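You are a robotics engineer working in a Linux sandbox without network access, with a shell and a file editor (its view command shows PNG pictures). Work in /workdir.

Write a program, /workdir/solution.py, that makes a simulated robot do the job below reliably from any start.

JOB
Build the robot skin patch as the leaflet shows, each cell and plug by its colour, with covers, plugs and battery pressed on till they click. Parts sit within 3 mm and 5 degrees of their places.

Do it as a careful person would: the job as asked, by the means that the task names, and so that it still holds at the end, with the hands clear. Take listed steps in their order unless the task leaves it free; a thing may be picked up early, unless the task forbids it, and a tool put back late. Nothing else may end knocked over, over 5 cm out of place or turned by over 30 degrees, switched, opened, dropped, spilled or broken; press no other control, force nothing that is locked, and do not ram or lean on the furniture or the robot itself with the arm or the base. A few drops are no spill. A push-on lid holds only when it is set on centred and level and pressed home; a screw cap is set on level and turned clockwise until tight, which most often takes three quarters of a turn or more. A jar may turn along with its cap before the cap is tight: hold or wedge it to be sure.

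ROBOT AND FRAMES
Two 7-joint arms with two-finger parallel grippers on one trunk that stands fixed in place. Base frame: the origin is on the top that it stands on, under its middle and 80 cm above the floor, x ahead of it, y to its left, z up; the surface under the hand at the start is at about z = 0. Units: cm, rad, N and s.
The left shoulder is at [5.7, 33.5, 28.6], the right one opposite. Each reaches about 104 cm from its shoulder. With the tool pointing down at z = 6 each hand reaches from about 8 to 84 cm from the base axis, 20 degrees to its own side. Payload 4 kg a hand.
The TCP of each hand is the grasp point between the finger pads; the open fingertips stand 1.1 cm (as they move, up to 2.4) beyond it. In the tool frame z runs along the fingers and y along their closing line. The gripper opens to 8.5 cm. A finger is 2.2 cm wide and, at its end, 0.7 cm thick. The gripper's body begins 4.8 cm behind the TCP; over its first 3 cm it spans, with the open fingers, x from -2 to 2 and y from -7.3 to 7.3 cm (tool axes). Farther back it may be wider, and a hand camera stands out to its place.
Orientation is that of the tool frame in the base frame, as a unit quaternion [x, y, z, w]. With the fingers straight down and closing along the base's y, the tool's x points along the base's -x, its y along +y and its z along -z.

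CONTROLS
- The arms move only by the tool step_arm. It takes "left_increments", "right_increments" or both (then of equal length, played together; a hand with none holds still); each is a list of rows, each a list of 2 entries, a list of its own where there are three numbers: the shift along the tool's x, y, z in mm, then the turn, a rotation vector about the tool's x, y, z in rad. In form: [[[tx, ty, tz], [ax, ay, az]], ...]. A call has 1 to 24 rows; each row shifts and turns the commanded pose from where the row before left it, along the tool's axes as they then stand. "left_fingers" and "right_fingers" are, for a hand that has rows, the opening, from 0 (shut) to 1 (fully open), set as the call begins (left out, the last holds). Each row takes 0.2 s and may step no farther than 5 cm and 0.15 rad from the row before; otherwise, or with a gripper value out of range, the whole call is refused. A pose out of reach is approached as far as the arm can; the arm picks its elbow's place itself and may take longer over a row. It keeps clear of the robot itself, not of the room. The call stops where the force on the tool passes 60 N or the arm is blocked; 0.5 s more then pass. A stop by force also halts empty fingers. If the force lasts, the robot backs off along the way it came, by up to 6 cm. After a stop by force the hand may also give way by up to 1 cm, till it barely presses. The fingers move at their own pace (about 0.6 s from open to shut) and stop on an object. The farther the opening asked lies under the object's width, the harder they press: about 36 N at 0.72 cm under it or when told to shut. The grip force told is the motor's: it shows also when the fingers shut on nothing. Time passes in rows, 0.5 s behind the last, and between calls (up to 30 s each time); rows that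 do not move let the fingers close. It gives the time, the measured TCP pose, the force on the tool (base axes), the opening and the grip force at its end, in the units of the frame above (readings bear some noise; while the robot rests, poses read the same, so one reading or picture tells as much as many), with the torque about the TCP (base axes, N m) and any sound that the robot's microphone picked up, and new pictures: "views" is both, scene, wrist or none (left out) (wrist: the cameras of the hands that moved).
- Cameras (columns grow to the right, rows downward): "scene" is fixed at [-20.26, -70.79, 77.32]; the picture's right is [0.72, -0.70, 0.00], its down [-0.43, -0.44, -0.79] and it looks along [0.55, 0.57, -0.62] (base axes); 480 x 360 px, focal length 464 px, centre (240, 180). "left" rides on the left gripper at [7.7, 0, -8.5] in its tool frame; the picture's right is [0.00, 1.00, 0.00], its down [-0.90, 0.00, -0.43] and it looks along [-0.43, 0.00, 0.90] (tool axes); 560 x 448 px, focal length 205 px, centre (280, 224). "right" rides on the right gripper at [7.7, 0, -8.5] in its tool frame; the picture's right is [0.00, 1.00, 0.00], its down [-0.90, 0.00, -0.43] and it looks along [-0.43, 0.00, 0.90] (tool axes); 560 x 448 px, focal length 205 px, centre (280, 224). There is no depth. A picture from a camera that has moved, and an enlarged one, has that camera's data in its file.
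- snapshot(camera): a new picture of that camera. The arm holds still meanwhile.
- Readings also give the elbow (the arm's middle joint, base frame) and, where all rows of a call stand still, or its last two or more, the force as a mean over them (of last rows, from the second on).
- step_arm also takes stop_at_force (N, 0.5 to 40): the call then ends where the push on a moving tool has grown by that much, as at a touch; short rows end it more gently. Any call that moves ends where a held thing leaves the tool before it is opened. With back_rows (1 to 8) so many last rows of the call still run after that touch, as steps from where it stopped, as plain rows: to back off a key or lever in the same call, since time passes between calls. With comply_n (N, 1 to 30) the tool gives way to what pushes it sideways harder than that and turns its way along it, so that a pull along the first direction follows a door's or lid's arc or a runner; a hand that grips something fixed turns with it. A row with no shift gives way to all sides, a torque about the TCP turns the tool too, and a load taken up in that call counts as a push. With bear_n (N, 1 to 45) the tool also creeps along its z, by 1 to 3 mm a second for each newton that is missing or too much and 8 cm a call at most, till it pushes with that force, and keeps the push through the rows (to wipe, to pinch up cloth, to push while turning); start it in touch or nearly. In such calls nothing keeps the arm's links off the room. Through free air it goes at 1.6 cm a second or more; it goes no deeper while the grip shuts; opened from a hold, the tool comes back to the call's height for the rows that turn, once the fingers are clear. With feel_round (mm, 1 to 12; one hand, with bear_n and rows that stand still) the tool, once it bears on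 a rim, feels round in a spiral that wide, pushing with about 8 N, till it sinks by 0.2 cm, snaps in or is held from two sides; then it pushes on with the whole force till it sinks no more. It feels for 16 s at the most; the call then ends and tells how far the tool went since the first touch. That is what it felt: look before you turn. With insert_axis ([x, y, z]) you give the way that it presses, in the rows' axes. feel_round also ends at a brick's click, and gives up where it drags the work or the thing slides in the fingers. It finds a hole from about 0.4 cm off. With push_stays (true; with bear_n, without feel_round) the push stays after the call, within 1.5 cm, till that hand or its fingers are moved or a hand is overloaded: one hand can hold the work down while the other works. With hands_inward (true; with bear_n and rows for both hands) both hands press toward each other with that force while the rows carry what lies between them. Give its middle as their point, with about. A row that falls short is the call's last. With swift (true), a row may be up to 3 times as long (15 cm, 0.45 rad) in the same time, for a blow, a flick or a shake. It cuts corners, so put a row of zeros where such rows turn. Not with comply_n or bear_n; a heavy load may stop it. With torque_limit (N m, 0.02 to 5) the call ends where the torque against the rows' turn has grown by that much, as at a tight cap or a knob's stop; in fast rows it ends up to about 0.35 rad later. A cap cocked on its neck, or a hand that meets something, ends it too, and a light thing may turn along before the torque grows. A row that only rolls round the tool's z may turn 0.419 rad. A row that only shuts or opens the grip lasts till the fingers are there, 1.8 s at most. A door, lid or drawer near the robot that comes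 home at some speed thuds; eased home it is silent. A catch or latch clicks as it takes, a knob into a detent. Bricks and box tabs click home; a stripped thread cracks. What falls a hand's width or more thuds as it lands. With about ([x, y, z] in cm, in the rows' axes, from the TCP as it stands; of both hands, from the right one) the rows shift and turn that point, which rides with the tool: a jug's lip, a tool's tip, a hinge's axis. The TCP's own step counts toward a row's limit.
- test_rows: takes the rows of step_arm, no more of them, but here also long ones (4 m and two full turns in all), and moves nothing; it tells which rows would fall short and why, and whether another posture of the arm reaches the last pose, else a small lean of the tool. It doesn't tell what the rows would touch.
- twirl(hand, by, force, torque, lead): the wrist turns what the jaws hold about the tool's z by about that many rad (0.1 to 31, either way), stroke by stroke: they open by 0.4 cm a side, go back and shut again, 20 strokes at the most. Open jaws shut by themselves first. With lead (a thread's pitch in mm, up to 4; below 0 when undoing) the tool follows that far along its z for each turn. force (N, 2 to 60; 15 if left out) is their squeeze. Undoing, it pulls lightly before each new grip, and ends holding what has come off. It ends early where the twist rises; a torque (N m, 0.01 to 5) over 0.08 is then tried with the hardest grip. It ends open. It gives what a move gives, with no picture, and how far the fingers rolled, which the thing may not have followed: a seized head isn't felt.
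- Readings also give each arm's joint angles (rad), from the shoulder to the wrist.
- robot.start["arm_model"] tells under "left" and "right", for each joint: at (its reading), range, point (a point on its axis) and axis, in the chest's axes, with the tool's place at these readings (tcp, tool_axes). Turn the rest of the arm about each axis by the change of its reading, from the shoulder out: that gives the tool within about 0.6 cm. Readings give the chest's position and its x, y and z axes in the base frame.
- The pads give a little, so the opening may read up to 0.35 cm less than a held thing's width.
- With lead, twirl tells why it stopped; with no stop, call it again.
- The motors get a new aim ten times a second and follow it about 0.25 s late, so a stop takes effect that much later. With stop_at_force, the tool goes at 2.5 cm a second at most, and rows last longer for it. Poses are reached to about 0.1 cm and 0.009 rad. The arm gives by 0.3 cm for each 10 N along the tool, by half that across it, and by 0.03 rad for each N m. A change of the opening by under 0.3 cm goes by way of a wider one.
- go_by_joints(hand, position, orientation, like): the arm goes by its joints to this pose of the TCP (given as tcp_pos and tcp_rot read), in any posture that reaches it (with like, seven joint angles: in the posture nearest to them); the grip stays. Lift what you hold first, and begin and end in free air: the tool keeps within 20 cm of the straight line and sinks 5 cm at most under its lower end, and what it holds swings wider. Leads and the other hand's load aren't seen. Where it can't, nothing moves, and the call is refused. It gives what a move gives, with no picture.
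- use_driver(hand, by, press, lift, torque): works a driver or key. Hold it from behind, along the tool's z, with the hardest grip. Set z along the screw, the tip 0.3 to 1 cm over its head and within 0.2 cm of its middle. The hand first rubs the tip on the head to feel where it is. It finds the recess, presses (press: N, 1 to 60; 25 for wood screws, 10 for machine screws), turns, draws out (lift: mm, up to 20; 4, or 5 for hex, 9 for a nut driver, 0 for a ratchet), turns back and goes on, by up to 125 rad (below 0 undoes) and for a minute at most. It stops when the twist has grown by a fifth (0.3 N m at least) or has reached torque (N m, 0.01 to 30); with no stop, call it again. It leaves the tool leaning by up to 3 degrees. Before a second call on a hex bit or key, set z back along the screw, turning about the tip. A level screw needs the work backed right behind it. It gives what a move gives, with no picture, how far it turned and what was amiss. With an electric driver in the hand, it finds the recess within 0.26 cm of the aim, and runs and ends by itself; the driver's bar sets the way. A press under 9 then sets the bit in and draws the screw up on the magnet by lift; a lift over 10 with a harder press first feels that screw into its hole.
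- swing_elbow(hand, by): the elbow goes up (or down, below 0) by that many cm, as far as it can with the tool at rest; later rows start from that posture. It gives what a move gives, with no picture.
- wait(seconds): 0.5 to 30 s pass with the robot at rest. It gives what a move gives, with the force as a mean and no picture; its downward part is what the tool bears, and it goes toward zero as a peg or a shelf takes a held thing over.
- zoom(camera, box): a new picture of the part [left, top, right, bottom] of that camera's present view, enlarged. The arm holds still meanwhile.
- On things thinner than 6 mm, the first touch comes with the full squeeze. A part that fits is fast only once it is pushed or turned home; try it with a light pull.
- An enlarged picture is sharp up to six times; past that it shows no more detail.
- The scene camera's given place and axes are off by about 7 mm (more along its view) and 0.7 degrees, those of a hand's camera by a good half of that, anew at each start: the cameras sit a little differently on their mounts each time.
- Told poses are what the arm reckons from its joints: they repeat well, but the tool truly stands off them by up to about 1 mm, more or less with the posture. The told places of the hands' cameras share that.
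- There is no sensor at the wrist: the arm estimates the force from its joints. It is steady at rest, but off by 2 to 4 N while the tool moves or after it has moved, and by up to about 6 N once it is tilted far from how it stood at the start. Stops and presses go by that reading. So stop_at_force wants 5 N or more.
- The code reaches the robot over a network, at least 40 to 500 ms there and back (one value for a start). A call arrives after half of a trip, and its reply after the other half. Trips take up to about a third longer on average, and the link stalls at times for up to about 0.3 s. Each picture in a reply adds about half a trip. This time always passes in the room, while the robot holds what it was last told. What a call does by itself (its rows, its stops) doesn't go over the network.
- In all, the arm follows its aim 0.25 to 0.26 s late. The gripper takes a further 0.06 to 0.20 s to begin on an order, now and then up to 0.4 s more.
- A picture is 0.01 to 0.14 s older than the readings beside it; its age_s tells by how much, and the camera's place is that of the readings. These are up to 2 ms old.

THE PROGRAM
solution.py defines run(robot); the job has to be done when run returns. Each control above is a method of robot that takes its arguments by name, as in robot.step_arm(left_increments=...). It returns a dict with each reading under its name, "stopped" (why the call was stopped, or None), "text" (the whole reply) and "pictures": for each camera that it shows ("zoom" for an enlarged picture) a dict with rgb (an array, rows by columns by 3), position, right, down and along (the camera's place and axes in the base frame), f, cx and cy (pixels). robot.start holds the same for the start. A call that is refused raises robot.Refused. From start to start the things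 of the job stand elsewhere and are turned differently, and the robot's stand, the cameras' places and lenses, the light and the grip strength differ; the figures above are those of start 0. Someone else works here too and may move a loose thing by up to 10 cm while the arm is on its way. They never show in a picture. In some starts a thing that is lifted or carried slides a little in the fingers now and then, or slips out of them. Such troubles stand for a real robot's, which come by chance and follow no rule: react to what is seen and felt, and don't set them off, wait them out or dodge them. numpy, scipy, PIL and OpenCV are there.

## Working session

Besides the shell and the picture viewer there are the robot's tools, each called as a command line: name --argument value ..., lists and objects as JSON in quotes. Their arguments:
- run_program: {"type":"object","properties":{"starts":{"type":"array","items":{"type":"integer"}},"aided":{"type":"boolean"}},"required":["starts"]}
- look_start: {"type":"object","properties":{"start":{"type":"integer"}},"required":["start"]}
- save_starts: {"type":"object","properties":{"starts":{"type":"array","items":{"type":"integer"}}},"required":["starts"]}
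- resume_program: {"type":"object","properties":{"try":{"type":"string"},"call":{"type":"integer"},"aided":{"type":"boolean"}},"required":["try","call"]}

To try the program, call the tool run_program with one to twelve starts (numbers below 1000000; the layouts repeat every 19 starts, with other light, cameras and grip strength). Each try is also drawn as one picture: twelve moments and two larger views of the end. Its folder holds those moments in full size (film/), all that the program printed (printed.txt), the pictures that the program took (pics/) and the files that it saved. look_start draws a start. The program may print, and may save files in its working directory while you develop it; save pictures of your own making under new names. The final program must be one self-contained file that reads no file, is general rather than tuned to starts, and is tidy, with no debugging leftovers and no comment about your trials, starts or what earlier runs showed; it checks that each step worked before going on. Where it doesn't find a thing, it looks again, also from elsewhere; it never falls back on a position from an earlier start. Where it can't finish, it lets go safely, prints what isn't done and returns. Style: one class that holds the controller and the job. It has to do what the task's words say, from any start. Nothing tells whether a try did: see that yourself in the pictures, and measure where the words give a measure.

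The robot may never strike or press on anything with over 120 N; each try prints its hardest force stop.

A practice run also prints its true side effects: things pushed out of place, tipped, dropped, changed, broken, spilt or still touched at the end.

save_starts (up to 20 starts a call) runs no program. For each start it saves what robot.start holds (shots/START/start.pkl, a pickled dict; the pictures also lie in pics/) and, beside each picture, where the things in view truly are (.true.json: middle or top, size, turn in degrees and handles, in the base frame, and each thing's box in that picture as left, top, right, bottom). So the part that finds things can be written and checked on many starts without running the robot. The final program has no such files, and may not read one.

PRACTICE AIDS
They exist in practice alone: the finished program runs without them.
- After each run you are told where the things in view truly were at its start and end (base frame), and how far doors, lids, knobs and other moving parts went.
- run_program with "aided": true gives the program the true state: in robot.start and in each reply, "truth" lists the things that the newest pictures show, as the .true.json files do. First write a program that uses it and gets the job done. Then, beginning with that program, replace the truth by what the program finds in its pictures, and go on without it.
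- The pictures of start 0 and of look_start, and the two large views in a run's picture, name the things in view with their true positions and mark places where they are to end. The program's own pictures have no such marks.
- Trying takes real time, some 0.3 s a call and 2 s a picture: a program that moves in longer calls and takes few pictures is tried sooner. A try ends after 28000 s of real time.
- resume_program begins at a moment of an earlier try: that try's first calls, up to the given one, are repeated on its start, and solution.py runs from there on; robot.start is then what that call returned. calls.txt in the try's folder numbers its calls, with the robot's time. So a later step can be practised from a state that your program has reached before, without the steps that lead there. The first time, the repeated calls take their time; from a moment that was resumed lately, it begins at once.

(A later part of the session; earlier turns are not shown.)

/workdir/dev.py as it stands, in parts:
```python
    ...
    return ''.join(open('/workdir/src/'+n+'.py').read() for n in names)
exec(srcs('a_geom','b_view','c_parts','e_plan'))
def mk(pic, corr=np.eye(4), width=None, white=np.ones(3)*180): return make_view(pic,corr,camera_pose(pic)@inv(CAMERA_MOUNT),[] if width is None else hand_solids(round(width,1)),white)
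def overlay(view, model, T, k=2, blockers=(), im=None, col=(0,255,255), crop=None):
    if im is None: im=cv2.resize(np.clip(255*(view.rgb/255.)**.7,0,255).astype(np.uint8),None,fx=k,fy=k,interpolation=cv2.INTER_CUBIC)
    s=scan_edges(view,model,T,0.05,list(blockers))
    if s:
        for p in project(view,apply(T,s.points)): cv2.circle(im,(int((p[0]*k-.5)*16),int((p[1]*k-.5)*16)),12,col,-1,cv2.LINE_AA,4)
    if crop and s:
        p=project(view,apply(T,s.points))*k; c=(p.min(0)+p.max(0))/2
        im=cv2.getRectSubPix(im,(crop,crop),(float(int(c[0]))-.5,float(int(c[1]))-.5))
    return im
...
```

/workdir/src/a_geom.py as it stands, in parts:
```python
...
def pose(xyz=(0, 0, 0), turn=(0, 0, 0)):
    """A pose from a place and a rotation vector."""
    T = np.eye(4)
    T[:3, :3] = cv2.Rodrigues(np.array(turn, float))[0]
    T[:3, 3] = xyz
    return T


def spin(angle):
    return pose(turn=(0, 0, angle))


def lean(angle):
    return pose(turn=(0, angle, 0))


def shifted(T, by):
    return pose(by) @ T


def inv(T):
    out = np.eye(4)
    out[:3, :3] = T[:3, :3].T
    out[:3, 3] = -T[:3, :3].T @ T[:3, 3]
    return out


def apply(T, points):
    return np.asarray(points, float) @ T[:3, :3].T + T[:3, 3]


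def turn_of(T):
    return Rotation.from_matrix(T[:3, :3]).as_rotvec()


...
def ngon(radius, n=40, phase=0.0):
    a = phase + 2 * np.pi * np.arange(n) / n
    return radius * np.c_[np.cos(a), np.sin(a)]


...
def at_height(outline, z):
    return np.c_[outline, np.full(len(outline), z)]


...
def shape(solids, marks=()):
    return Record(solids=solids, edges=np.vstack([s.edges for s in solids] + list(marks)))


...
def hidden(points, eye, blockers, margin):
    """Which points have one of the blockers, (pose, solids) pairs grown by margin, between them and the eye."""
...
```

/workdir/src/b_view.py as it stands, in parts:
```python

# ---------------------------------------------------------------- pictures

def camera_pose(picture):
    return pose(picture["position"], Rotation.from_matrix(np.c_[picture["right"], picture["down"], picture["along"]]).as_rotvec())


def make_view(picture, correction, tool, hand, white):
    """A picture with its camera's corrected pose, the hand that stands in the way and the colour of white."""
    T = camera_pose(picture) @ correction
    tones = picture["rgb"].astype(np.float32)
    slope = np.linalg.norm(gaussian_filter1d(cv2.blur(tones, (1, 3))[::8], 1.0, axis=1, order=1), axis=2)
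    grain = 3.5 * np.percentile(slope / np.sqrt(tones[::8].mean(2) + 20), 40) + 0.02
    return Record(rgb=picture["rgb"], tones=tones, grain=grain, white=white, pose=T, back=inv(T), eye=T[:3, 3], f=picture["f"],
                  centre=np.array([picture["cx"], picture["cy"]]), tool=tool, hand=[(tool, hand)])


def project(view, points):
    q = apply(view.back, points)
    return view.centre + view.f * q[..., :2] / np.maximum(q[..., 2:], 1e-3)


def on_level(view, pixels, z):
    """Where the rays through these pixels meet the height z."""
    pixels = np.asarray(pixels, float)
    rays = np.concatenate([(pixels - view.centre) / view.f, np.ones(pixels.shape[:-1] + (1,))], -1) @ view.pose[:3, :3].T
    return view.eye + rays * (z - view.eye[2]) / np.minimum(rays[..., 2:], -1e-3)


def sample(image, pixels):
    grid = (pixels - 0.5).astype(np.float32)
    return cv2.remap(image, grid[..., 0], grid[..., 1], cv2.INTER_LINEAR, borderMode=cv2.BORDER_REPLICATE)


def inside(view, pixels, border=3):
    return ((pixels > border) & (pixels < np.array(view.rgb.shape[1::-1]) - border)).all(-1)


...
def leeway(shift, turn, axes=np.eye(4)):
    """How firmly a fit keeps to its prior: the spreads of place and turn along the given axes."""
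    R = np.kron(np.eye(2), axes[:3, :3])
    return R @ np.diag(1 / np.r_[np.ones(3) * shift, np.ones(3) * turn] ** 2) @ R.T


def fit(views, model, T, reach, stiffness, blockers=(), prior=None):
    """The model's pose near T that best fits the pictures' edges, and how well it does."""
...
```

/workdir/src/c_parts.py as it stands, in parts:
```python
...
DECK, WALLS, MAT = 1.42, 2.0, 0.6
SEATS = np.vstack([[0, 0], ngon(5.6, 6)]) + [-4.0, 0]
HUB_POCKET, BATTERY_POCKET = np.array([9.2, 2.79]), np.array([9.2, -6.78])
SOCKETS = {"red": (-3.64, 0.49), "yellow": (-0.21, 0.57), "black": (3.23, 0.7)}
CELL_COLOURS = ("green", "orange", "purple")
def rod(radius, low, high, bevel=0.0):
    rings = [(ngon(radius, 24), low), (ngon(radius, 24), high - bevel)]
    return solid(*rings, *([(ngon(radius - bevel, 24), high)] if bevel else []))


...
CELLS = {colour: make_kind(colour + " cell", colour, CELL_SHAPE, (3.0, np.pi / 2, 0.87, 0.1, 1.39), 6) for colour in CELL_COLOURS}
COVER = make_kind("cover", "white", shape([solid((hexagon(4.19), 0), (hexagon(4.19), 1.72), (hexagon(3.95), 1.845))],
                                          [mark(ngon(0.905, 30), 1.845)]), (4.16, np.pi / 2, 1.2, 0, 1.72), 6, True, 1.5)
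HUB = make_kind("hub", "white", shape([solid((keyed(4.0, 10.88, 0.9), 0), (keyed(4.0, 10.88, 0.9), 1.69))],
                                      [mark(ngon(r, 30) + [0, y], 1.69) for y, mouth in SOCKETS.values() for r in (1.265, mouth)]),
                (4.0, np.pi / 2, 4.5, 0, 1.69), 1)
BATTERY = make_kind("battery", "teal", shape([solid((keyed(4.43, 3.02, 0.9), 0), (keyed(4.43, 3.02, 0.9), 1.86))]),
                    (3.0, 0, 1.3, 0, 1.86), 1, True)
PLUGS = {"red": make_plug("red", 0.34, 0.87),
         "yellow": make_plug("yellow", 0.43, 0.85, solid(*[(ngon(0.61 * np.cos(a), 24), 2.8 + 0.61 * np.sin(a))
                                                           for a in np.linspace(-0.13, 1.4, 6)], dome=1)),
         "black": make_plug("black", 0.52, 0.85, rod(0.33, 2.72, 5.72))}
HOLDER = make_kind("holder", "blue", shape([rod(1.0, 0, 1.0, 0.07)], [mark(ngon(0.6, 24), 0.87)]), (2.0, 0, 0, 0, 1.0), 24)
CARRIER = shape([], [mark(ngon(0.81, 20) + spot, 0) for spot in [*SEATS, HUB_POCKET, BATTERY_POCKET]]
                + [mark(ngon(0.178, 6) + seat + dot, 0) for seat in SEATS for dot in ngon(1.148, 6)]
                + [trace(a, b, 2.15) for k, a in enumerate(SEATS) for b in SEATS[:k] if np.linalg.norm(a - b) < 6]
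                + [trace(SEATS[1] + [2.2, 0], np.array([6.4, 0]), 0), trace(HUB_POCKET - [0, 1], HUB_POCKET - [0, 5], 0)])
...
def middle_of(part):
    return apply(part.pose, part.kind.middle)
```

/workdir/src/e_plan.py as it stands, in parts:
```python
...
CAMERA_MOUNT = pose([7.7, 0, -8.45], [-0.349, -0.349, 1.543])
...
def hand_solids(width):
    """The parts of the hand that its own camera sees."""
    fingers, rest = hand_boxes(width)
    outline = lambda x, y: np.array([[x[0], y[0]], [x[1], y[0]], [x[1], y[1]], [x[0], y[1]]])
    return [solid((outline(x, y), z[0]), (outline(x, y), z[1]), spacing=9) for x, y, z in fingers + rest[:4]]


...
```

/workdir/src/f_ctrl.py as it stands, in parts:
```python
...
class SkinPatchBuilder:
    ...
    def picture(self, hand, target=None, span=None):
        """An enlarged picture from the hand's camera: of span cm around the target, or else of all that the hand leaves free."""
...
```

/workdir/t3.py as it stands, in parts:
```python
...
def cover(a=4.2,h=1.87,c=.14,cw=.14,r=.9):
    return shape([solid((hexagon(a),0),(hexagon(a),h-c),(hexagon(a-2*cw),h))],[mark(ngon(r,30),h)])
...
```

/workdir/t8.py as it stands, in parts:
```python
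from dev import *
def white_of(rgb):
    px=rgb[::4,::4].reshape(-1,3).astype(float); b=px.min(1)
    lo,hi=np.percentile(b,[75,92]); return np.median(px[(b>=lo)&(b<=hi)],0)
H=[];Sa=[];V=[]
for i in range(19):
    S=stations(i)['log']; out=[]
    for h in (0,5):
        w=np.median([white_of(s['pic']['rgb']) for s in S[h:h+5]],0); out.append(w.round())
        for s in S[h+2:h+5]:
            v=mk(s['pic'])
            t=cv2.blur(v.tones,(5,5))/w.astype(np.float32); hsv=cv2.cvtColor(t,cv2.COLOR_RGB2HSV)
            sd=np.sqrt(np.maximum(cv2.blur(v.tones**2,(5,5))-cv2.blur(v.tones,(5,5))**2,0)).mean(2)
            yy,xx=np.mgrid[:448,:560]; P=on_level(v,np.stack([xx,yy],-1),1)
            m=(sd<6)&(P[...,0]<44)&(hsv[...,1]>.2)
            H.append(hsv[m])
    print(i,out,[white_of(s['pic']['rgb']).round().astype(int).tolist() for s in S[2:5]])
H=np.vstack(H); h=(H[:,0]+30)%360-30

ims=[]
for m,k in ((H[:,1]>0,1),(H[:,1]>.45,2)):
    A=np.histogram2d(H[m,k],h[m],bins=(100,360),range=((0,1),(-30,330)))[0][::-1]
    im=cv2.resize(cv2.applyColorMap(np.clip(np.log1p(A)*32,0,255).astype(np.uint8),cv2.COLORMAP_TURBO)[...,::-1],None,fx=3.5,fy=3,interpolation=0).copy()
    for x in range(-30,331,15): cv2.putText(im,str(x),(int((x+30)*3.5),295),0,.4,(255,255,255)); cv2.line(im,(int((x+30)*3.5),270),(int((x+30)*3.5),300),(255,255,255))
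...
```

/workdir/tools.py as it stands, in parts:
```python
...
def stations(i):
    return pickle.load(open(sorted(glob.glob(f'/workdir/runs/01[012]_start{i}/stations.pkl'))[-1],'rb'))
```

View /workdir/tmp/b.png

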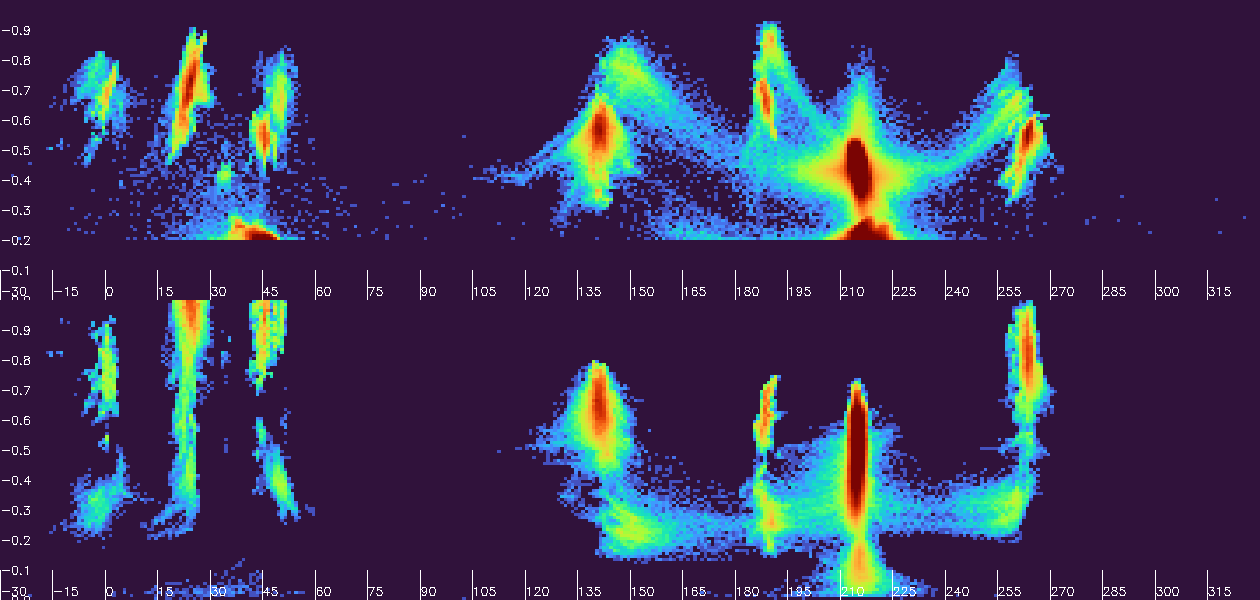

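```bash
cd /workdir; python - <<'EOF'
s=open('src/b_view.py').read()
old=s[s.index("def make_view"):s.index("def project")]
new='''def white_of(rgb):
    """The colour of the bright table top in this picture."""
    pixels = rgb[::4, ::4].reshape(-1, 3).astype(np.float32)
    dimmest = pixels.min(1)
    low, high = np.percentile(dimmest, [75, 92])
    return np.median(pixels[(dimmest >= low) & (dimmest <= high)], 0)


def make_view(picture, correction, tool, hand, white):
    """A picture with its camera's corrected pose, the hand that stands in the way, and masks of the colours in it."""
    T = camera_pose(picture) @ correction
    tones = picture["rgb"].astype(np.float32)
    slope = np.linalg.norm(gaussian_filter1d(cv2.blur(tones, (1, 3))[::8], 1.0, axis=1, order=1), axis=2)
    grain = 3.5 * np.percentile(slope / np.sqrt(tones[::8].mean(2) + 20), 40) + 0.02
    hue, purity, value = cv2.split(cv2.cvtColor(cv2.blur(tones, (3, 3)) / white, cv2.COLOR_RGB2HSV))
    masks = {name: ((hue - low) % 360 < high - low) & (purity > least) & (purity * value > 0.07) for name, (low, high, least) in HUES.items()}
    masks.update(black=(value < 0.25) & (purity * value < 0.07), white=(value > 0.4) & (purity < 0.2))
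    return Record(tones=tones, grain=grain, masks=masks, paleness=value * (1 - purity), pose=T, back=inv(T), eye=T[:3, 3],
                  f=picture["f"], centre=np.array([picture["cx"], picture["cy"]]), hand=[(tool, hand)])


'''
s=s.replace(old,new).replace("view.rgb.shape","view.tones.shape")
s=s.replace('''# ---------------------------------------------------------------- pictures
''','''# ---------------------------------------------------------------- pictures

HUES = {"red": (-18, 11, 0.4), "orange": (12, 34, 0.4), "yellow": (37, 65, 0.36), "green": (105, 168, 0.28),
        "teal": (176, 199, 0.45), "blue": (202, 235, 0.25), "purple": (243, 290, 0.28)}

''')
open('src/b_view.py','w').write(s)
s=open('dev.py').read()
s=s.replace("white=np.ones(3)*180): return make_view(pic,corr,camera_pose(pic)@inv(CAMERA_MOUNT),[] if width is None else hand_solids(round(width,1)),white)","white=None): return make_view(pic,corr,camera_pose(pic)@inv(CAMERA_MOUNT),[] if width is None else hand_solids(round(width,1)),white_of(pic['rgb']) if white is None else white)").replace("view.rgb/255.","view.tones/255.").replace("'c_parts','e_plan'","'c_parts','d_find','e_plan'")
open('dev.py','w').write(s)
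EOF
cat > src/d_find.py <<'EOF'


# ---------------------------------------------------------------- finding things

WORK_AREA, PLAN_CELL = np.array([[2.0, -78.0], [60.0, 78.0]]), 0.125


def plan_of(view, z):
    """The view seen from straight above: a grid of places at height z and the pixel that shows each."""
    height, width = view.tones.shape[:2]
    reach = on_level(view, [[0, 0], [width, 0], [0, height], [width, height]], z)[:, :2]
    low, high = np.clip([reach.min(0), reach.max(0)], *WORK_AREA)
    places = np.stack(np.meshgrid(*[np.arange(a, b + 1, PLAN_CELL) for a, b in zip(low, high)], [z]), -1)[:, :, 0]
    pixels = project(view, places)
    return Record(view=view, places=places, pixels=pixels, shown=inside(view, pixels, 0))


def silhouette(view, things):
    """The mask of the picture that (pose, solids) pairs cover."""
    mask = np.zeros(view.tones.shape[:2], np.uint8)
    for T, solids in things:
        for s in solids:
            corners = apply(T, s.corners)
            if apply(view.back, corners)[:, 2].min() > 1:
                cv2.fillConvexPoly(mask, cv2.convexHull(np.round(project(view, corners) - 0.5).astype(np.int32)), 1)
    return mask > 0


def bodies(parts):
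    return [(part.pose, part.kind.model.solids) for part in parts]


def from_above(plan, image):
    return sample(image.astype(np.float32), plan.pixels) * plan.shown


def ring_mean(image, inner, outer):
    steps = np.arange(-int(outer / PLAN_CELL), int(outer / PLAN_CELL) + 1) * PLAN_CELL
    distance = np.hypot(*np.meshgrid(steps, steps))
    ring = ((distance >= inner) & (distance <= outer)).astype(np.float32)
    return cv2.filter2D(image, -1, ring / ring.sum(), borderType=cv2.BORDER_CONSTANT)


def peaks(plan, response, least):
    """The places of the response's peaks, the highest first."""
    response = cv2.GaussianBlur(response, (0, 0), 1.5)
    found = (response > least) & (response >= cv2.dilate(response, np.ones((15, 15))))
    return list(plan.places[found][np.argsort(-response[found])])


def blobs(plan, mask, radius, least):
    """The middles of round patches of about this radius."""
    image = from_above(plan, mask)
    return peaks(plan, ring_mean(image, 0, radius) - 0.7 * ring_mean(image, radius + 0.4, radius + 1.0), least)


def resting_poses(kind, spot, ground):
    """The ways in which a part may rest with its middle at this spot."""
    count = {1: 12, 6: 3, 24: 1}[kind.order]
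    poses = [spin(2 * np.pi * k / count / kind.order) for k in range(count)]
    if kind in PLUGS.values():
        poses += [spin(k * np.pi / 6) @ lean(np.pi / 2) for k in range(12)]
    return [shifted(T, [*(spot - apply(T, kind.middle))[:2], ground(spot) - apply(T, kind.corners)[:, 2].min()]) for T in poses]


def hunches(kind, plan, free, ground):
    """For each patch of the picture that may be such a part, the poses worth trying."""
    masks = plan.view.masks
    if kind is HUB:
        reds, yellows = (blobs(plan, masks[colour] & free, 1.25, 0.4) for colour in ("red", "yellow"))
        poses = [pose([*yellow[:2], ground(yellow)], [0, 0, np.arctan2(*(yellow - red)[1::-1]) - np.pi / 2])
                 for red, yellow in product(reds, yellows) if abs(np.linalg.norm(yellow - red) - 3.43) < 0.7]
        return [[T @ pose([0, -SOCKETS["yellow"][0], 0])] for T in poses]
    if kind is COVER:
        paleness, white = from_above(plan, plan.view.paleness), from_above(plan, masks["white"] & free)
        hole = 1 - ring_mean(paleness, 0, 0.7) / (ring_mean(paleness, 1.1, 1.8) + 0.01)
        spots = peaks(plan, hole * np.clip(5 * ring_mean(white, 1.1, 1.8) - 3.7, 0, 1), 0.12)
    elif kind is HOLDER:
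        dark = from_above(plan, ~masks["blue"] & ~masks["black"] | ~free)
        level = np.log(from_above(plan, plan.view.tones[..., 2]) + 5)
        spots = peaks(plan, (ring_mean(level, 1.4, 1.8) - ring_mean(level, 0, 1.0)) * (ring_mean(dark, 0, 1.8) < 0.3), 0.1)
    else:
        spots = blobs(plan, masks[kind.colour] & free, *((0.9, 0.4) if kind.order == 24 else (1.6, 0.45)))
    return [resting_poses(kind, spot, ground) for spot in spots]


def witnesses(views, point, radius):
    """The views, nearest first, that show all within the radius of the point."""
    rim = point + at_height(ngon(radius, 6), 0)
    clear = [v for v in views if inside(v, project(v, rim)).all() and hidden(rim, v.eye, v.hand, 0).sum() < 3]
    return sorted(clear, key=lambda v: np.linalg.norm(v.eye - point))


def likeness(views, part, others):
    """How far the pictures show the part's colour where it would stand, and not around it."""
    shares = []
    for view in views:
        free = ~silhouette(view, view.hand + others)
        body = silhouette(view, bodies([part]))
        own = view.masks[part.kind.colour]
        shares.append((own & body & free).sum() / max((body & free).sum(), 1))
    return np.mean(shares)


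def best_fit(kind, views, poses, others):
    """The part at the best of the fitted poses."""
    loosely = leeway(0.6, 0.2)
    fits = sorted((fit(views[:2], kind.model, T, 0.7, loosely, others) for T in poses), key=lambda f: -f[1])
    T, score = max((fit(views, kind.model, T, 0.4, loosely, others) for T, _ in fits[:3]), key=lambda f: f[1])
    part = Record(kind=kind, pose=T, score=score)
    part.likeness = likeness(views, part, others)
    return part


def find_parts(views, kinds, known, marks, ground):
    """The parts that two or more of the views show, besides the known ones and the flat marks."""
    plans = [plan_of(view, 2.2) for view in views]
    found = []
    for kind in kinds:
        others = bodies(known + found)
        tried = []
        for plan in plans:
            free = ~silhouette(plan.view, plan.view.hand + others + marks)
            for poses in hunches(kind, plan, free, ground):
                middle = apply(poses[0], kind.middle)
                seen_by = witnesses(views, middle, 1.5)[:3]
                if len(seen_by) < 2 or any(np.linalg.norm((middle - other)[:2]) < kind.width * 0.7 for other in tried):
                    continue
                tried.append(middle)
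                part = best_fit(kind, seen_by, poses, others)
                found.append(part)
    return found


def find_mats(views):
    """The outlines of the blue mats."""
    points = []
    for plan in (plan_of(view, MAT) for view in views):
        blue = ring_mean(from_above(plan, plan.view.masks["blue"]), 0, 0.5) > 0.9
        points.append(plan.places[blue][:, :2])
    grid = np.zeros(np.ceil(np.ptp(WORK_AREA, axis=0) / 0.25).astype(int) + 8, np.uint8)
    grid[tuple(((np.vstack(points) - WORK_AREA[0]) / 0.25).round().astype(int).T)] = 1
    outlines = []
    for contour in cv2.findContours(grid, cv2.RETR_EXTERNAL, cv2.CHAIN_APPROX_SIMPLE)[0]:
        if cv2.contourArea(contour) * 0.25 ** 2 > 100:
            middle, size, angle = cv2.minAreaRect(contour)
            outlines.append(WORK_AREA[0] + 0.25 * cv2.boxPoints((middle, np.add(size, 3.2).tolist(), angle))[:, ::-1])
    return outlines


def carrier_hunches(view):
    """Carrier poses that put the seats on a flower of seven coloured patches."""
    plan = plan_of(view, DECK + 0.5)
    coloured = from_above(plan, np.any([view.masks[colour] for colour in CELL_COLOURS], 0))
    spots = np.array(peaks(plan, ring_mean(coloured, 0, 0.8) + ring_mean(coloured, 0, 1.6), 0.8)).reshape(-1, 3)[:, :2] @ [1, 1j]
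    best, poses = 4.5, []
    for centre, petal in permutations(spots, 2):
        if abs(abs(petal - centre) - 5.6) < 0.9:
            flower = np.r_[0, np.exp(1j * (np.angle(petal - centre) + np.arange(6) * np.pi / 3))] * 5.6
            distances = np.abs(centre + flower[:, None] - spots)
            matched = distances.min(1) < 1.2
            score = matched.sum() - distances.min(1)[matched].mean()
            if score > best:
                ours, theirs = flower[matched], spots[distances.argmin(1)[matched]]
                turn = np.exp(1j * np.angle(np.vdot(ours - ours.mean(), theirs - theirs.mean())))
                middle = theirs.mean() - turn * ours.mean()
                best, poses = score, [pose([middle.real, middle.imag, DECK], [0, 0, angle]) @ pose([*-SEATS[0], 0])
                                      for angle in np.angle(turn * flower[1:])]
    return poses


def colour_at(views, point, colours):
    """Which of the colours the views show most around the point."""
    patch = point + at_height(ngon(0.4, 12), 0)
    share = lambda colour: sum(sample(v.masks[colour].astype(np.float32), project(v, patch)[None]).mean() for v in witnesses(views, point, 0.8))
    return max(colours, key=share)
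EOF
cat > t9.py <<'EOF'
from dev import *
from multiprocessing import Pool
cv2.setNumThreads(1)
KINDS=[HUB,COVER,BATTERY,*CELLS.values(),*PLUGS.values(),HOLDER]
def one(i):
    S=stations(i)['log']; out=[]; ims=[]
    for h in (0,5):
        w=white_of(S[h+4]['pic']['rgb']); vs=[mk(s['pic'],width=8.5,white=w) for s in S[h:h+5]]
        t=time.time(); fits=sorted((fit([vs[4]],CARRIER,T,.8,leeway([1,1,.5],[.02,.02,.1])) for T in carrier_hunches(vs[4])),key=lambda f:-f[1])
        if fits:
            C=fits[0][0]; out.append(f"{i} carrier {C[:3,3].round(1)} {np.degrees(turn_of(C))[2]:.0f} {[round(float(f[1]),2) for f in fits[:2]]} {''.join(colour_at(vs[3:],apply(C,[*s,0]),CELL_COLOURS)[0] for s in SEATS)} {time.time()-t:.1f}")
        else: out.append(f'{i} NO carrier'); C=pose([28,0,DECK])
        t=time.time(); mats=find_mats(vs)
        ground=lambda p: MAT if any(cv2.pointPolygonTest(m.astype(np.float32),(float(p[0]),float(p[1])),False)>0 for m in mats) else 0
        marks=[(C@pose([*s,0]),[rod(1.1,0,.01)]) for s in (*SEATS,HUB_POCKET,BATTERY_POCKET)]
        parts=find_parts(vs,KINDS,[],marks,ground)
        out.append(f"  {len(mats)} mats {time.time()-t:.1f}s")
        for p in parts: out.append(f"   {p.kind.name:12s} {middle_of(p).round(1)} tilt {np.degrees(np.arccos(p.pose[2,2])):.0f} yaw {np.degrees(np.arctan2(p.pose[1,0],p.pose[0,0])):.0f} s {p.score:.2f} l {p.likeness:.2f}")
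    return out
if __name__=='__main__':
    with Pool(4) as P:
        for o in P.map(one,[int(a) for a in sys.argv[1:]]): print('\n'.join(o))
EOF
nproc; time python t9.py 4 9
```

```text
2
4 carrier [30.4 -7.3  1.6] -86 [0.83, 0.7] pgoggpo 0.1
  1 mats 14.0s
   cover        [30.6 64.   0.2] tilt 19 yaw -1 s 0.29 l 0.70
   cover        [36.7 53.3  0.7] tilt 14 yaw -0 s 0.12 l 0.99
   cover        [39.  47.5  0.9] tilt 12 yaw 35 s 0.08 l 0.99
   cover        [39.4 59.1  1. ] tilt 10 yaw 2 s 0.10 l 0.99
   cover        [12.2 34.6  1.1] tilt 7 yaw 22 s 0.12 l 1.00
   cover        [29.8 55.6  1.3] tilt 11 yaw -0 s 0.11 l 1.00
   cover        [30.6 42.   1.4] tilt 19 yaw 25 s 0.28 l 0.72
   cover        [45.2 44.4  0.8] tilt 6 yaw 39 s 0.14 l 1.00
   cover        [45.8 39.4  1.3] tilt 13 yaw 33 s 0.09 l 1.00
   cover        [39.  39.5  1.4] tilt 11 yaw 19 s 0.11 l 0.96
   cover        [21.6  5.2  0.7] tilt 16 yaw 15 s 0.16 l 0.94
   cover        [32.2  5.2  0.6] tilt 25 yaw 29 s 0.19 l 0.96
   cover        [42.6 42.9  1. ] tilt 12 yaw 30 s 0.13 l 1.00
   cover        [30. 39.  1.] tilt 19 yaw 24 s 0.13 l 0.97
   cover        [22.4 -9.8  1. ] tilt 4 yaw 45 s 0.11 l 0.96
   cover        [22.6 -4.   1.2] tilt 12 yaw 7 s 0.20 l 0.83
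   cover        [37.6  3.1  1.2] tilt 21 yaw 33 s 0.20 l 1.00
   cover        [38.5 -7.1  1. ] tilt 4 yaw 40 s 0.16 l 0.97
   cover        [37.9 -2.2  0.9] tilt 4 yaw 33 s 0.19 l 0.98
   cover        [11.6 29.   0.8] tilt 16 yaw 3 s 0.13 l 1.00
   green cell   [31.2 31.7  1.5] tilt 1 yaw 30 s 0.50 l 0.87
   green cell   [30.4 15.8  1.5] tilt 0 yaw 65 s 0.49 l 0.88
   green cell   [41.4 17.7  1.6] tilt 1 yaw 12 s 0.51 l 0.76
   orange cell  [41.3 37.4  1.1] tilt 15 yaw 36 s 0.28 l 0.83
   orange cell  [35.7 11.5  1.6] tilt 1 yaw 60 s 0.50 l 0.92
   purple cell  [31.2 24.9  1.5] tilt 3 yaw 30 s 0.48 l 0.94
   purple cell  [36.3 29.4  1.5] tilt 0 yaw 15 s 0.49 l 0.90
   red plug     [23.3 33.5  2.5] tilt 1 yaw 7 s 0.64 l 0.80
   yellow plug  [25.6 29.8  2.5] tilt 1 yaw -7 s 0.51 l 0.87
   yellow plug  [25.5 11.2  1.4] tilt 76 yaw -89 s 0.28 l 0.16
   black plug   [45.8 19.7  1.1] tilt 74 yaw 6 s 0.34 l 0.60
   black plug   [45.4  8.8  1.2] tilt 75 yaw -3 s 0.26 l 0.49
   black plug   [45.4 14.5  1.1] tilt 81 yaw -87 s 0.23 l 0.47
   black plug   [46.  17.1  0.3] tilt 104 yaw 10 s 0.24 l 0.43
   black plug   [45.3 12.2  1.4] tilt 83 yaw 156 s 0.25 l 0.46
   black plug   [45.4  4.2  1.8] tilt 83 yaw -72 s 0.25 l 0.43
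   black plug   [45.5  7.4  1.1] tilt 86 yaw 77 s 0.27 l 0.57
   holder       [19.3 27.5  0.4] tilt 6 yaw 0 s 0.10 l 0.01
   holder       [46.4 37.4  0.8] tilt 3 yaw -1 s 0.05 l 0.00
   holder       [12.4 24.9  0. ] tilt 5 yaw 1 s 0.03 l 0.00
   holder       [36.1 34.   0.9] tilt 4 yaw 1 s 0.06 l 0.99
   holder       [28.9 31.1  1.1] tilt 9 yaw 0 s 0.07 l 0.96
   holder       [26.1 30.2  0.8] tilt 16 yaw 2 s 0.16 l 0.89
   holder       [24.3 34.8  1.3] tilt 17 yaw 6 s 0.19 l 0.85
   holder       [19.3 13.6  0.5] tilt 9 yaw -0 s 0.10 l 0.00
   holder       [46.  23.2  0.7] tilt 12 yaw 6 s 0.17 l 0.00
   holder       [44.7 23.   0.2] tilt 5 yaw -2 s 0.15 l 0.00
   holder       [12.8 11.2  0.4] tilt 7 yaw 0 s 0.03 l 0.00
   holder       [38.9 20.4  1.4] tilt 3 yaw 0 s 0.04 l 1.00
   holder       [37.3 20.1  0.8] tilt 2 yaw -2 s 0.03 l 1.00
   holder       [36.2 19.7  1. ] tilt 1 yaw -1 s 0.03 l 1.00
   holder       [34.3 19.4  1.3] tilt 1 yaw 2 s 0.04 l 1.00
   holder       [27.8 16.7  0.9] tilt 6 yaw 0 s 0.06 l 0.98
   holder       [24.2 15.1  0.6] tilt 19 yaw 1 s 0.32 l 1.00
   holder       [30.4 17.3  1.1] tilt 10 yaw 1 s 0.12 l 0.84
   holder       [24.2 22.3  0.7] tilt 22 yaw -3 s 0.22 l 1.00
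   holder       [30.3 27.1  1.5] tilt 3 yaw -1 s 0.09 l 0.96
   holder       [36.5 31.9  0.8] tilt 10 yaw -2 s 0.09 l 0.98
   holder       [34.9 31.6  0.9] tilt 4 yaw -0 s 0.08 l 0.99
   holder       [21.9 25.8  1.2] tilt 8 yaw -1 s 0.13 l 0.96
   holder       [22.  19.2  1.3] tilt 9 yaw 1 s 0.11 l 0.96
   holder       [40.4 25.2  1.2] tilt 8 yaw -0 s 0.13 l 0.95
   holder       [40.5 27.4  1. ] tilt 6 yaw 1 s 0.13 l 0.97
   holder       [22.1 30.   1.5] tilt 4 yaw 0 s 0.14 l 0.96
   holder       [40.4 29.9  1.4] tilt 8 yaw 4 s 0.13 l 0.96
   holder       [35.8 52.3  0.5] tilt 2 yaw -0 s 0.00 l 0.00
   holder       [33.2 53.3  1.1] tilt 7 yaw -0 s 0.15 l 0.00
   holder       [41.7  6.2  0.3] tilt 10 yaw 2 s 0.09 l 0.00
   holder       [26.6 55.7  0.5] tilt 4 yaw 1 s 0.03 l 0.00
   holder       [22.4 57.   0.6] tilt 9 yaw 0 s 0.04 l 0.00
   holder       [20.  58.1 -0. ] tilt 8 yaw -0 s 0.03 l 0.00
   holder       [24.6 56.5  0.2] tilt 2 yaw -0 s 0.02 l 0.00
   holder       [18.4 59.   0.5] tilt 3 yaw -0 s 0.03 l 0.00
   holder       [18.4 -2.6  0.4] tilt 10 yaw -1 s 0.09 l 0.00
   holder       [15.2 59.7  0.5] tilt 4 yaw -0 s 0.02 l 0.00
   holder       [28.9 54.9  0.5] tilt 0 yaw 0 s 0.00 l 0.00
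   holder       [43.7 49.6  0.1] tilt 2 yaw 4 s 0.09 l 0.00
   holder       [34.7  4.1  0.1] tilt 1 yaw 0 s 0.10 l 0.00
   holder       [33.5  2.6  1.2] tilt 4 yaw -0 s 0.12 l 0.00
   holder       [26.5  0.7  0.2] tilt 6 yaw 0 s 0.24 l 0.00
   holder       [28.7  0.9 -0.6] tilt 9 yaw -2 s 0.31 l 0.00
   holder       [29.9  2.   1.3] tilt 4 yaw -8 s 0.36 l 0.00
   holder       [24.7 28.6  1.4] tilt 6 yaw -4 s 0.32 l 0.83
   holder       [36.1 27.2  0.7] tilt 9 yaw -0 s 0.10 l 0.96
   holder       [34.1 28.6  1.4] tilt 2 yaw -0 s 0.09 l 0.97
   holder       [40.3  9.9  1.5] tilt 2 yaw 0 s 0.10 l 0.97
   holder       [32.9 26.   0.5] tilt 7 yaw -0 s 0.13 l 0.99
   holder       [21.9 12.   1. ] tilt 8 yaw 0 s 0.13 l 0.95
   holder       [26.7 34.4  1. ] tilt 6 yaw -1 s 0.10 l 0.92
   holder       [31.2 22.7  0.5] tilt 5 yaw -0 s 0.13 l 0.98
   holder       [38.3 29.9  0.9] tilt 6 yaw -0 s 0.07 l 0.97
   holder       [37.8 27.6  0.9] tilt 7 yaw -0 s 0.07 l 0.98
   holder       [45.1 33.2  0.3] tilt 1 yaw -0 s 0.03 l 0.00
   holder       [46.7 32.3  0.3] tilt 4 yaw 0 s 0.02 l 0.00
   holder       [36.1 36.5  0. ] tilt 5 yaw -1 s 0.16 l 0.01
   holder       [33.3 36.9  0.7] tilt 5 yaw -0 s 0.11 l 0.00
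   holder       [28.  39.4  0.3] tilt 5 yaw 0 s 0.06 l 0.00
   holder       [32.1 37.9  0.3] tilt 3 yaw -1 s 0.06 l 0.00
   holder       [26.4 40.   0.3] tilt 4 yaw -0 s 0.03 l 0.00
   holder       [23.6 40.5  0.6] tilt 4 yaw 0 s 0.02 l 0.00
   holder       [24.9 40.2  0. ] tilt 4 yaw -1 s 0.02 l 0.00
   holder       [30.5 38.2  0.5] tilt 0 yaw 0 s 0.00 l 0.00
   holder       [19.8 42.   0.6] tilt 8 yaw -0 s 0.03 l 0.00
   holder       [18.8 42.3  0.7] tilt 2 yaw -1 s 0.02 l 0.00
   holder       [21.1 41.5  0.8] tilt 5 yaw 0 s 0.03 l 0.00
   holder       [17.3 43.5  0.9] tilt 6 yaw 0 s 0.02 l 0.00
   holder       [15.7 43.7  0.7] tilt 1 yaw 0 s 0.02 l 0.00
   holder       [11.6 45.  -0.2] tilt 5 yaw -0 s 0.06 l 0.00
   holder       [24.4 21.2  1.2] tilt 11 yaw 4 s 0.34 l 1.00
   holder       [46.1 -5.6  0.9] tilt 16 yaw -0 s 0.24 l 0.00
   holder       [26.2  9.7  0.8] tilt 4 yaw 1 s 0.19 l 0.89
   holder       [22.  23.   1.4] tilt 10 yaw 1 s 0.15 l 0.95
   holder       [31.2 28.7  1.4] tilt 6 yaw 2 s 0.12 l 0.99
   holder       [39.2 16.5  1.3] tilt 10 yaw -0 s 0.06 l 0.98
   holder       [40.5 23.2  1.1] tilt 7 yaw -2 s 0.12 l 0.96
   holder       [19.5 30.2  0.6] tilt 25 yaw 2 s 0.17 l 0.01
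   holder       [18.6 31.   0.4] tilt 4 yaw 0 s 0.04 l 0.00
   holder       [16.7 30.8  0.6] tilt 3 yaw 1 s 0.05 l 0.00
   holder       [42.5 21.4  0.7] tilt 17 yaw 1 s 0.27 l 0.00
   holder       [37.9 23.5  1.3] tilt 2 yaw 1 s 0.03 l 1.00
   holder       [24.3 14.3  1. ] tilt 4 yaw -1 s 0.40 l 1.00
   holder       [21.9 17.4  1. ] tilt 7 yaw 1 s 0.12 l 0.96
4 carrier [30.6 -7.9  0.9] -86 [0.87, 0.74] pgoggpo 0.1
  2 mats 14.2s
   hub          [ 21.2 -32.3   1. ] tilt 0 yaw -16 s 0.71 l 0.70
   cover        [ 29.7 -35.2   0.9] tilt 1 yaw 36 s 0.64 l 0.84
   cover        [ 39.7 -40.3   0.9] tilt 2 yaw 1 s 0.58 l 0.86
   cover        [ 30.5 -42.1   0.9] tilt 1 yaw 36 s 0.65 l 0.85
   cover        [ 37.8 -50.7   0.9] tilt 3 yaw 45 s 0.57 l 0.87
   cover        [ 17.1 -70.6   1.3] tilt 6 yaw 20 s 0.13 l 1.00
   cover        [ 22.4 -70.7   1.3] tilt 4 yaw 32 s 0.13 l 1.00
   cover        [ 27.5 -57.8   0.7] tilt 3 yaw 27 s 0.07 l 1.00
   cover        [ 42.8 -56.1   0.7] tilt 12 yaw 26 s 0.09 l 0.99
   cover        [ 32.2 -55.7   1.6] tilt 17 yaw 23 s 0.11 l 0.90
   cover        [ 12.9 -35.7   1.2] tilt 13 yaw 42 s 0.17 l 1.00
   cover        [ 38.2 -27.4   0.9] tilt 1 yaw -12 s 0.59 l 0.87
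   cover        [ 29.  -28.2   0.9] tilt 1 yaw 36 s 0.63 l 0.85
   cover        [ 37.2 -34.4   0.9] tilt 1 yaw 37 s 0.60 l 0.86
   cover        [ 11.8 -69.5   1. ] tilt 11 yaw -4 s 0.08 l 1.00
   cover        [ 24.  -21.9   1.1] tilt 10 yaw 3 s 0.20 l 0.90
   cover        [ 39.5 -18.8   0.7] tilt 8 yaw 37 s 0.15 l 0.95
   cover        [ 39.1 -15.6   0.9] tilt 6 yaw 0 s 0.16 l 0.94
   cover        [23.2 -4.7  1.4] tilt 8 yaw 5 s 0.23 l 0.87
   cover        [22.1 -1.5  1. ] tilt 24 yaw 42 s 0.17 l 0.87
   cover        [ 23.  -10.1   0.9] tilt 6 yaw 1 s 0.15 l 0.95
   cover        [ 38.5 -24.2   1.6] tilt 23 yaw -10 s 0.15 l 0.81
   cover        [ 29.5 -19.6   1.4] tilt 16 yaw 14 s 0.16 l 0.84
   cover        [ 39.1 -11.9   0.5] tilt 6 yaw 34 s 0.16 l 0.99
   cover        [ 29.  -15.8   0.5] tilt 7 yaw -1 s 0.21 l 0.77
   cover        [22.2  2.2  0.3] tilt 16 yaw 17 s 0.15 l 0.91
   cover        [ 23.6 -14.9   1. ] tilt 11 yaw 33 s 0.15 l 0.76
   cover        [37.   2.7  1.4] tilt 3 yaw -2 s 0.20 l 1.00
   cover        [38.3 -2.9  1.1] tilt 9 yaw 31 s 0.18 l 1.00
   cover        [38.7 -6.7 -0. ] tilt 13 yaw -4 s 0.17 l 0.98
   cover        [ 26.6 -19.4   0.4] tilt 4 yaw 34 s 0.26 l 0.71
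   cover        [ 36.9 -17.6   0.2] tilt 18 yaw 28 s 0.20 l 0.94
   cover        [ 31.7 -18.3   1.1] tilt 19 yaw 27 s 0.21 l 0.80
   cover        [33.5  3.2  1.7] tilt 7 yaw 34 s 0.17 l 0.99
   cover        [ 11.4 -28.8   0.8] tilt 2 yaw 3 s 0.13 l 1.00
   battery      [ 21.7 -43.4   1.1] tilt 6 yaw -45 s 0.35 l 0.60
   orange cell  [36.  10.2  1. ] tilt 14 yaw 1 s 0.33 l 0.74
   black plug   [ 13.7 -45.4   1.8] tilt 13 yaw 1 s 0.16 l 0.34
   black plug   [ 14.2 -31.8   1.5] tilt 4 yaw 1 s 0.19 l 0.11
   black plug   [ 13.7 -15.1   1.4] tilt 71 yaw 96 s 0.12 l 0.16
   black plug   [26.   8.1  1. ] tilt 93 yaw 49 s 0.37 l 0.25
   black plug   [13.9 12.5  1.9] tilt 21 yaw 2 s 0.17 l 0.37
   black plug   [12.1 12.6  0.6] tilt 82 yaw 178 s 0.15 l 0.27
   black plug   [45.9 -7.3  0.7] tilt 73 yaw 9 s 0.31 l 0.25
   holder       [ 37.3 -34.4   1.1] tilt 0 yaw 0 s 0.00 l 0.00
   holder       [ 45.3 -36.9   0.5] tilt 5 yaw 1 s 0.03 l 0.00
   holder       [ 43.6 -36.9   0.5] tilt 9 yaw 1 s 0.06 l 0.00
   holder       [ 17.6 -26.7   0.3] tilt 9 yaw -1 s 0.15 l 0.00
   holder       [ 15.7 -26.4   1.1] tilt 9 yaw -0 s 0.03 l 0.00
   holder       [ 39.5 -35.3   1.1] tilt 6 yaw -1 s 0.25 l 0.90
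   holder       [ 31.  -32.2   1.6] tilt 7 yaw -3 s 0.15 l 1.00
   holder       [ 24.8 -30.1   1.7] tilt 11 yaw -3 s 0.18 l 1.00
   holder       [ 23.3 -29.3   0.8] tilt 18 yaw 3 s 0.51 l 0.67
   holder       [ 28.8 -31.5   1.8] tilt 14 yaw 2 s 0.18 l 1.00
   holder       [ 11.9 -24.8   0.5] tilt 4 yaw -1 s 0.04 l 0.00
   holder       [ 28.8 -44.5   1.4] tilt 11 yaw 3 s 0.17 l 0.99
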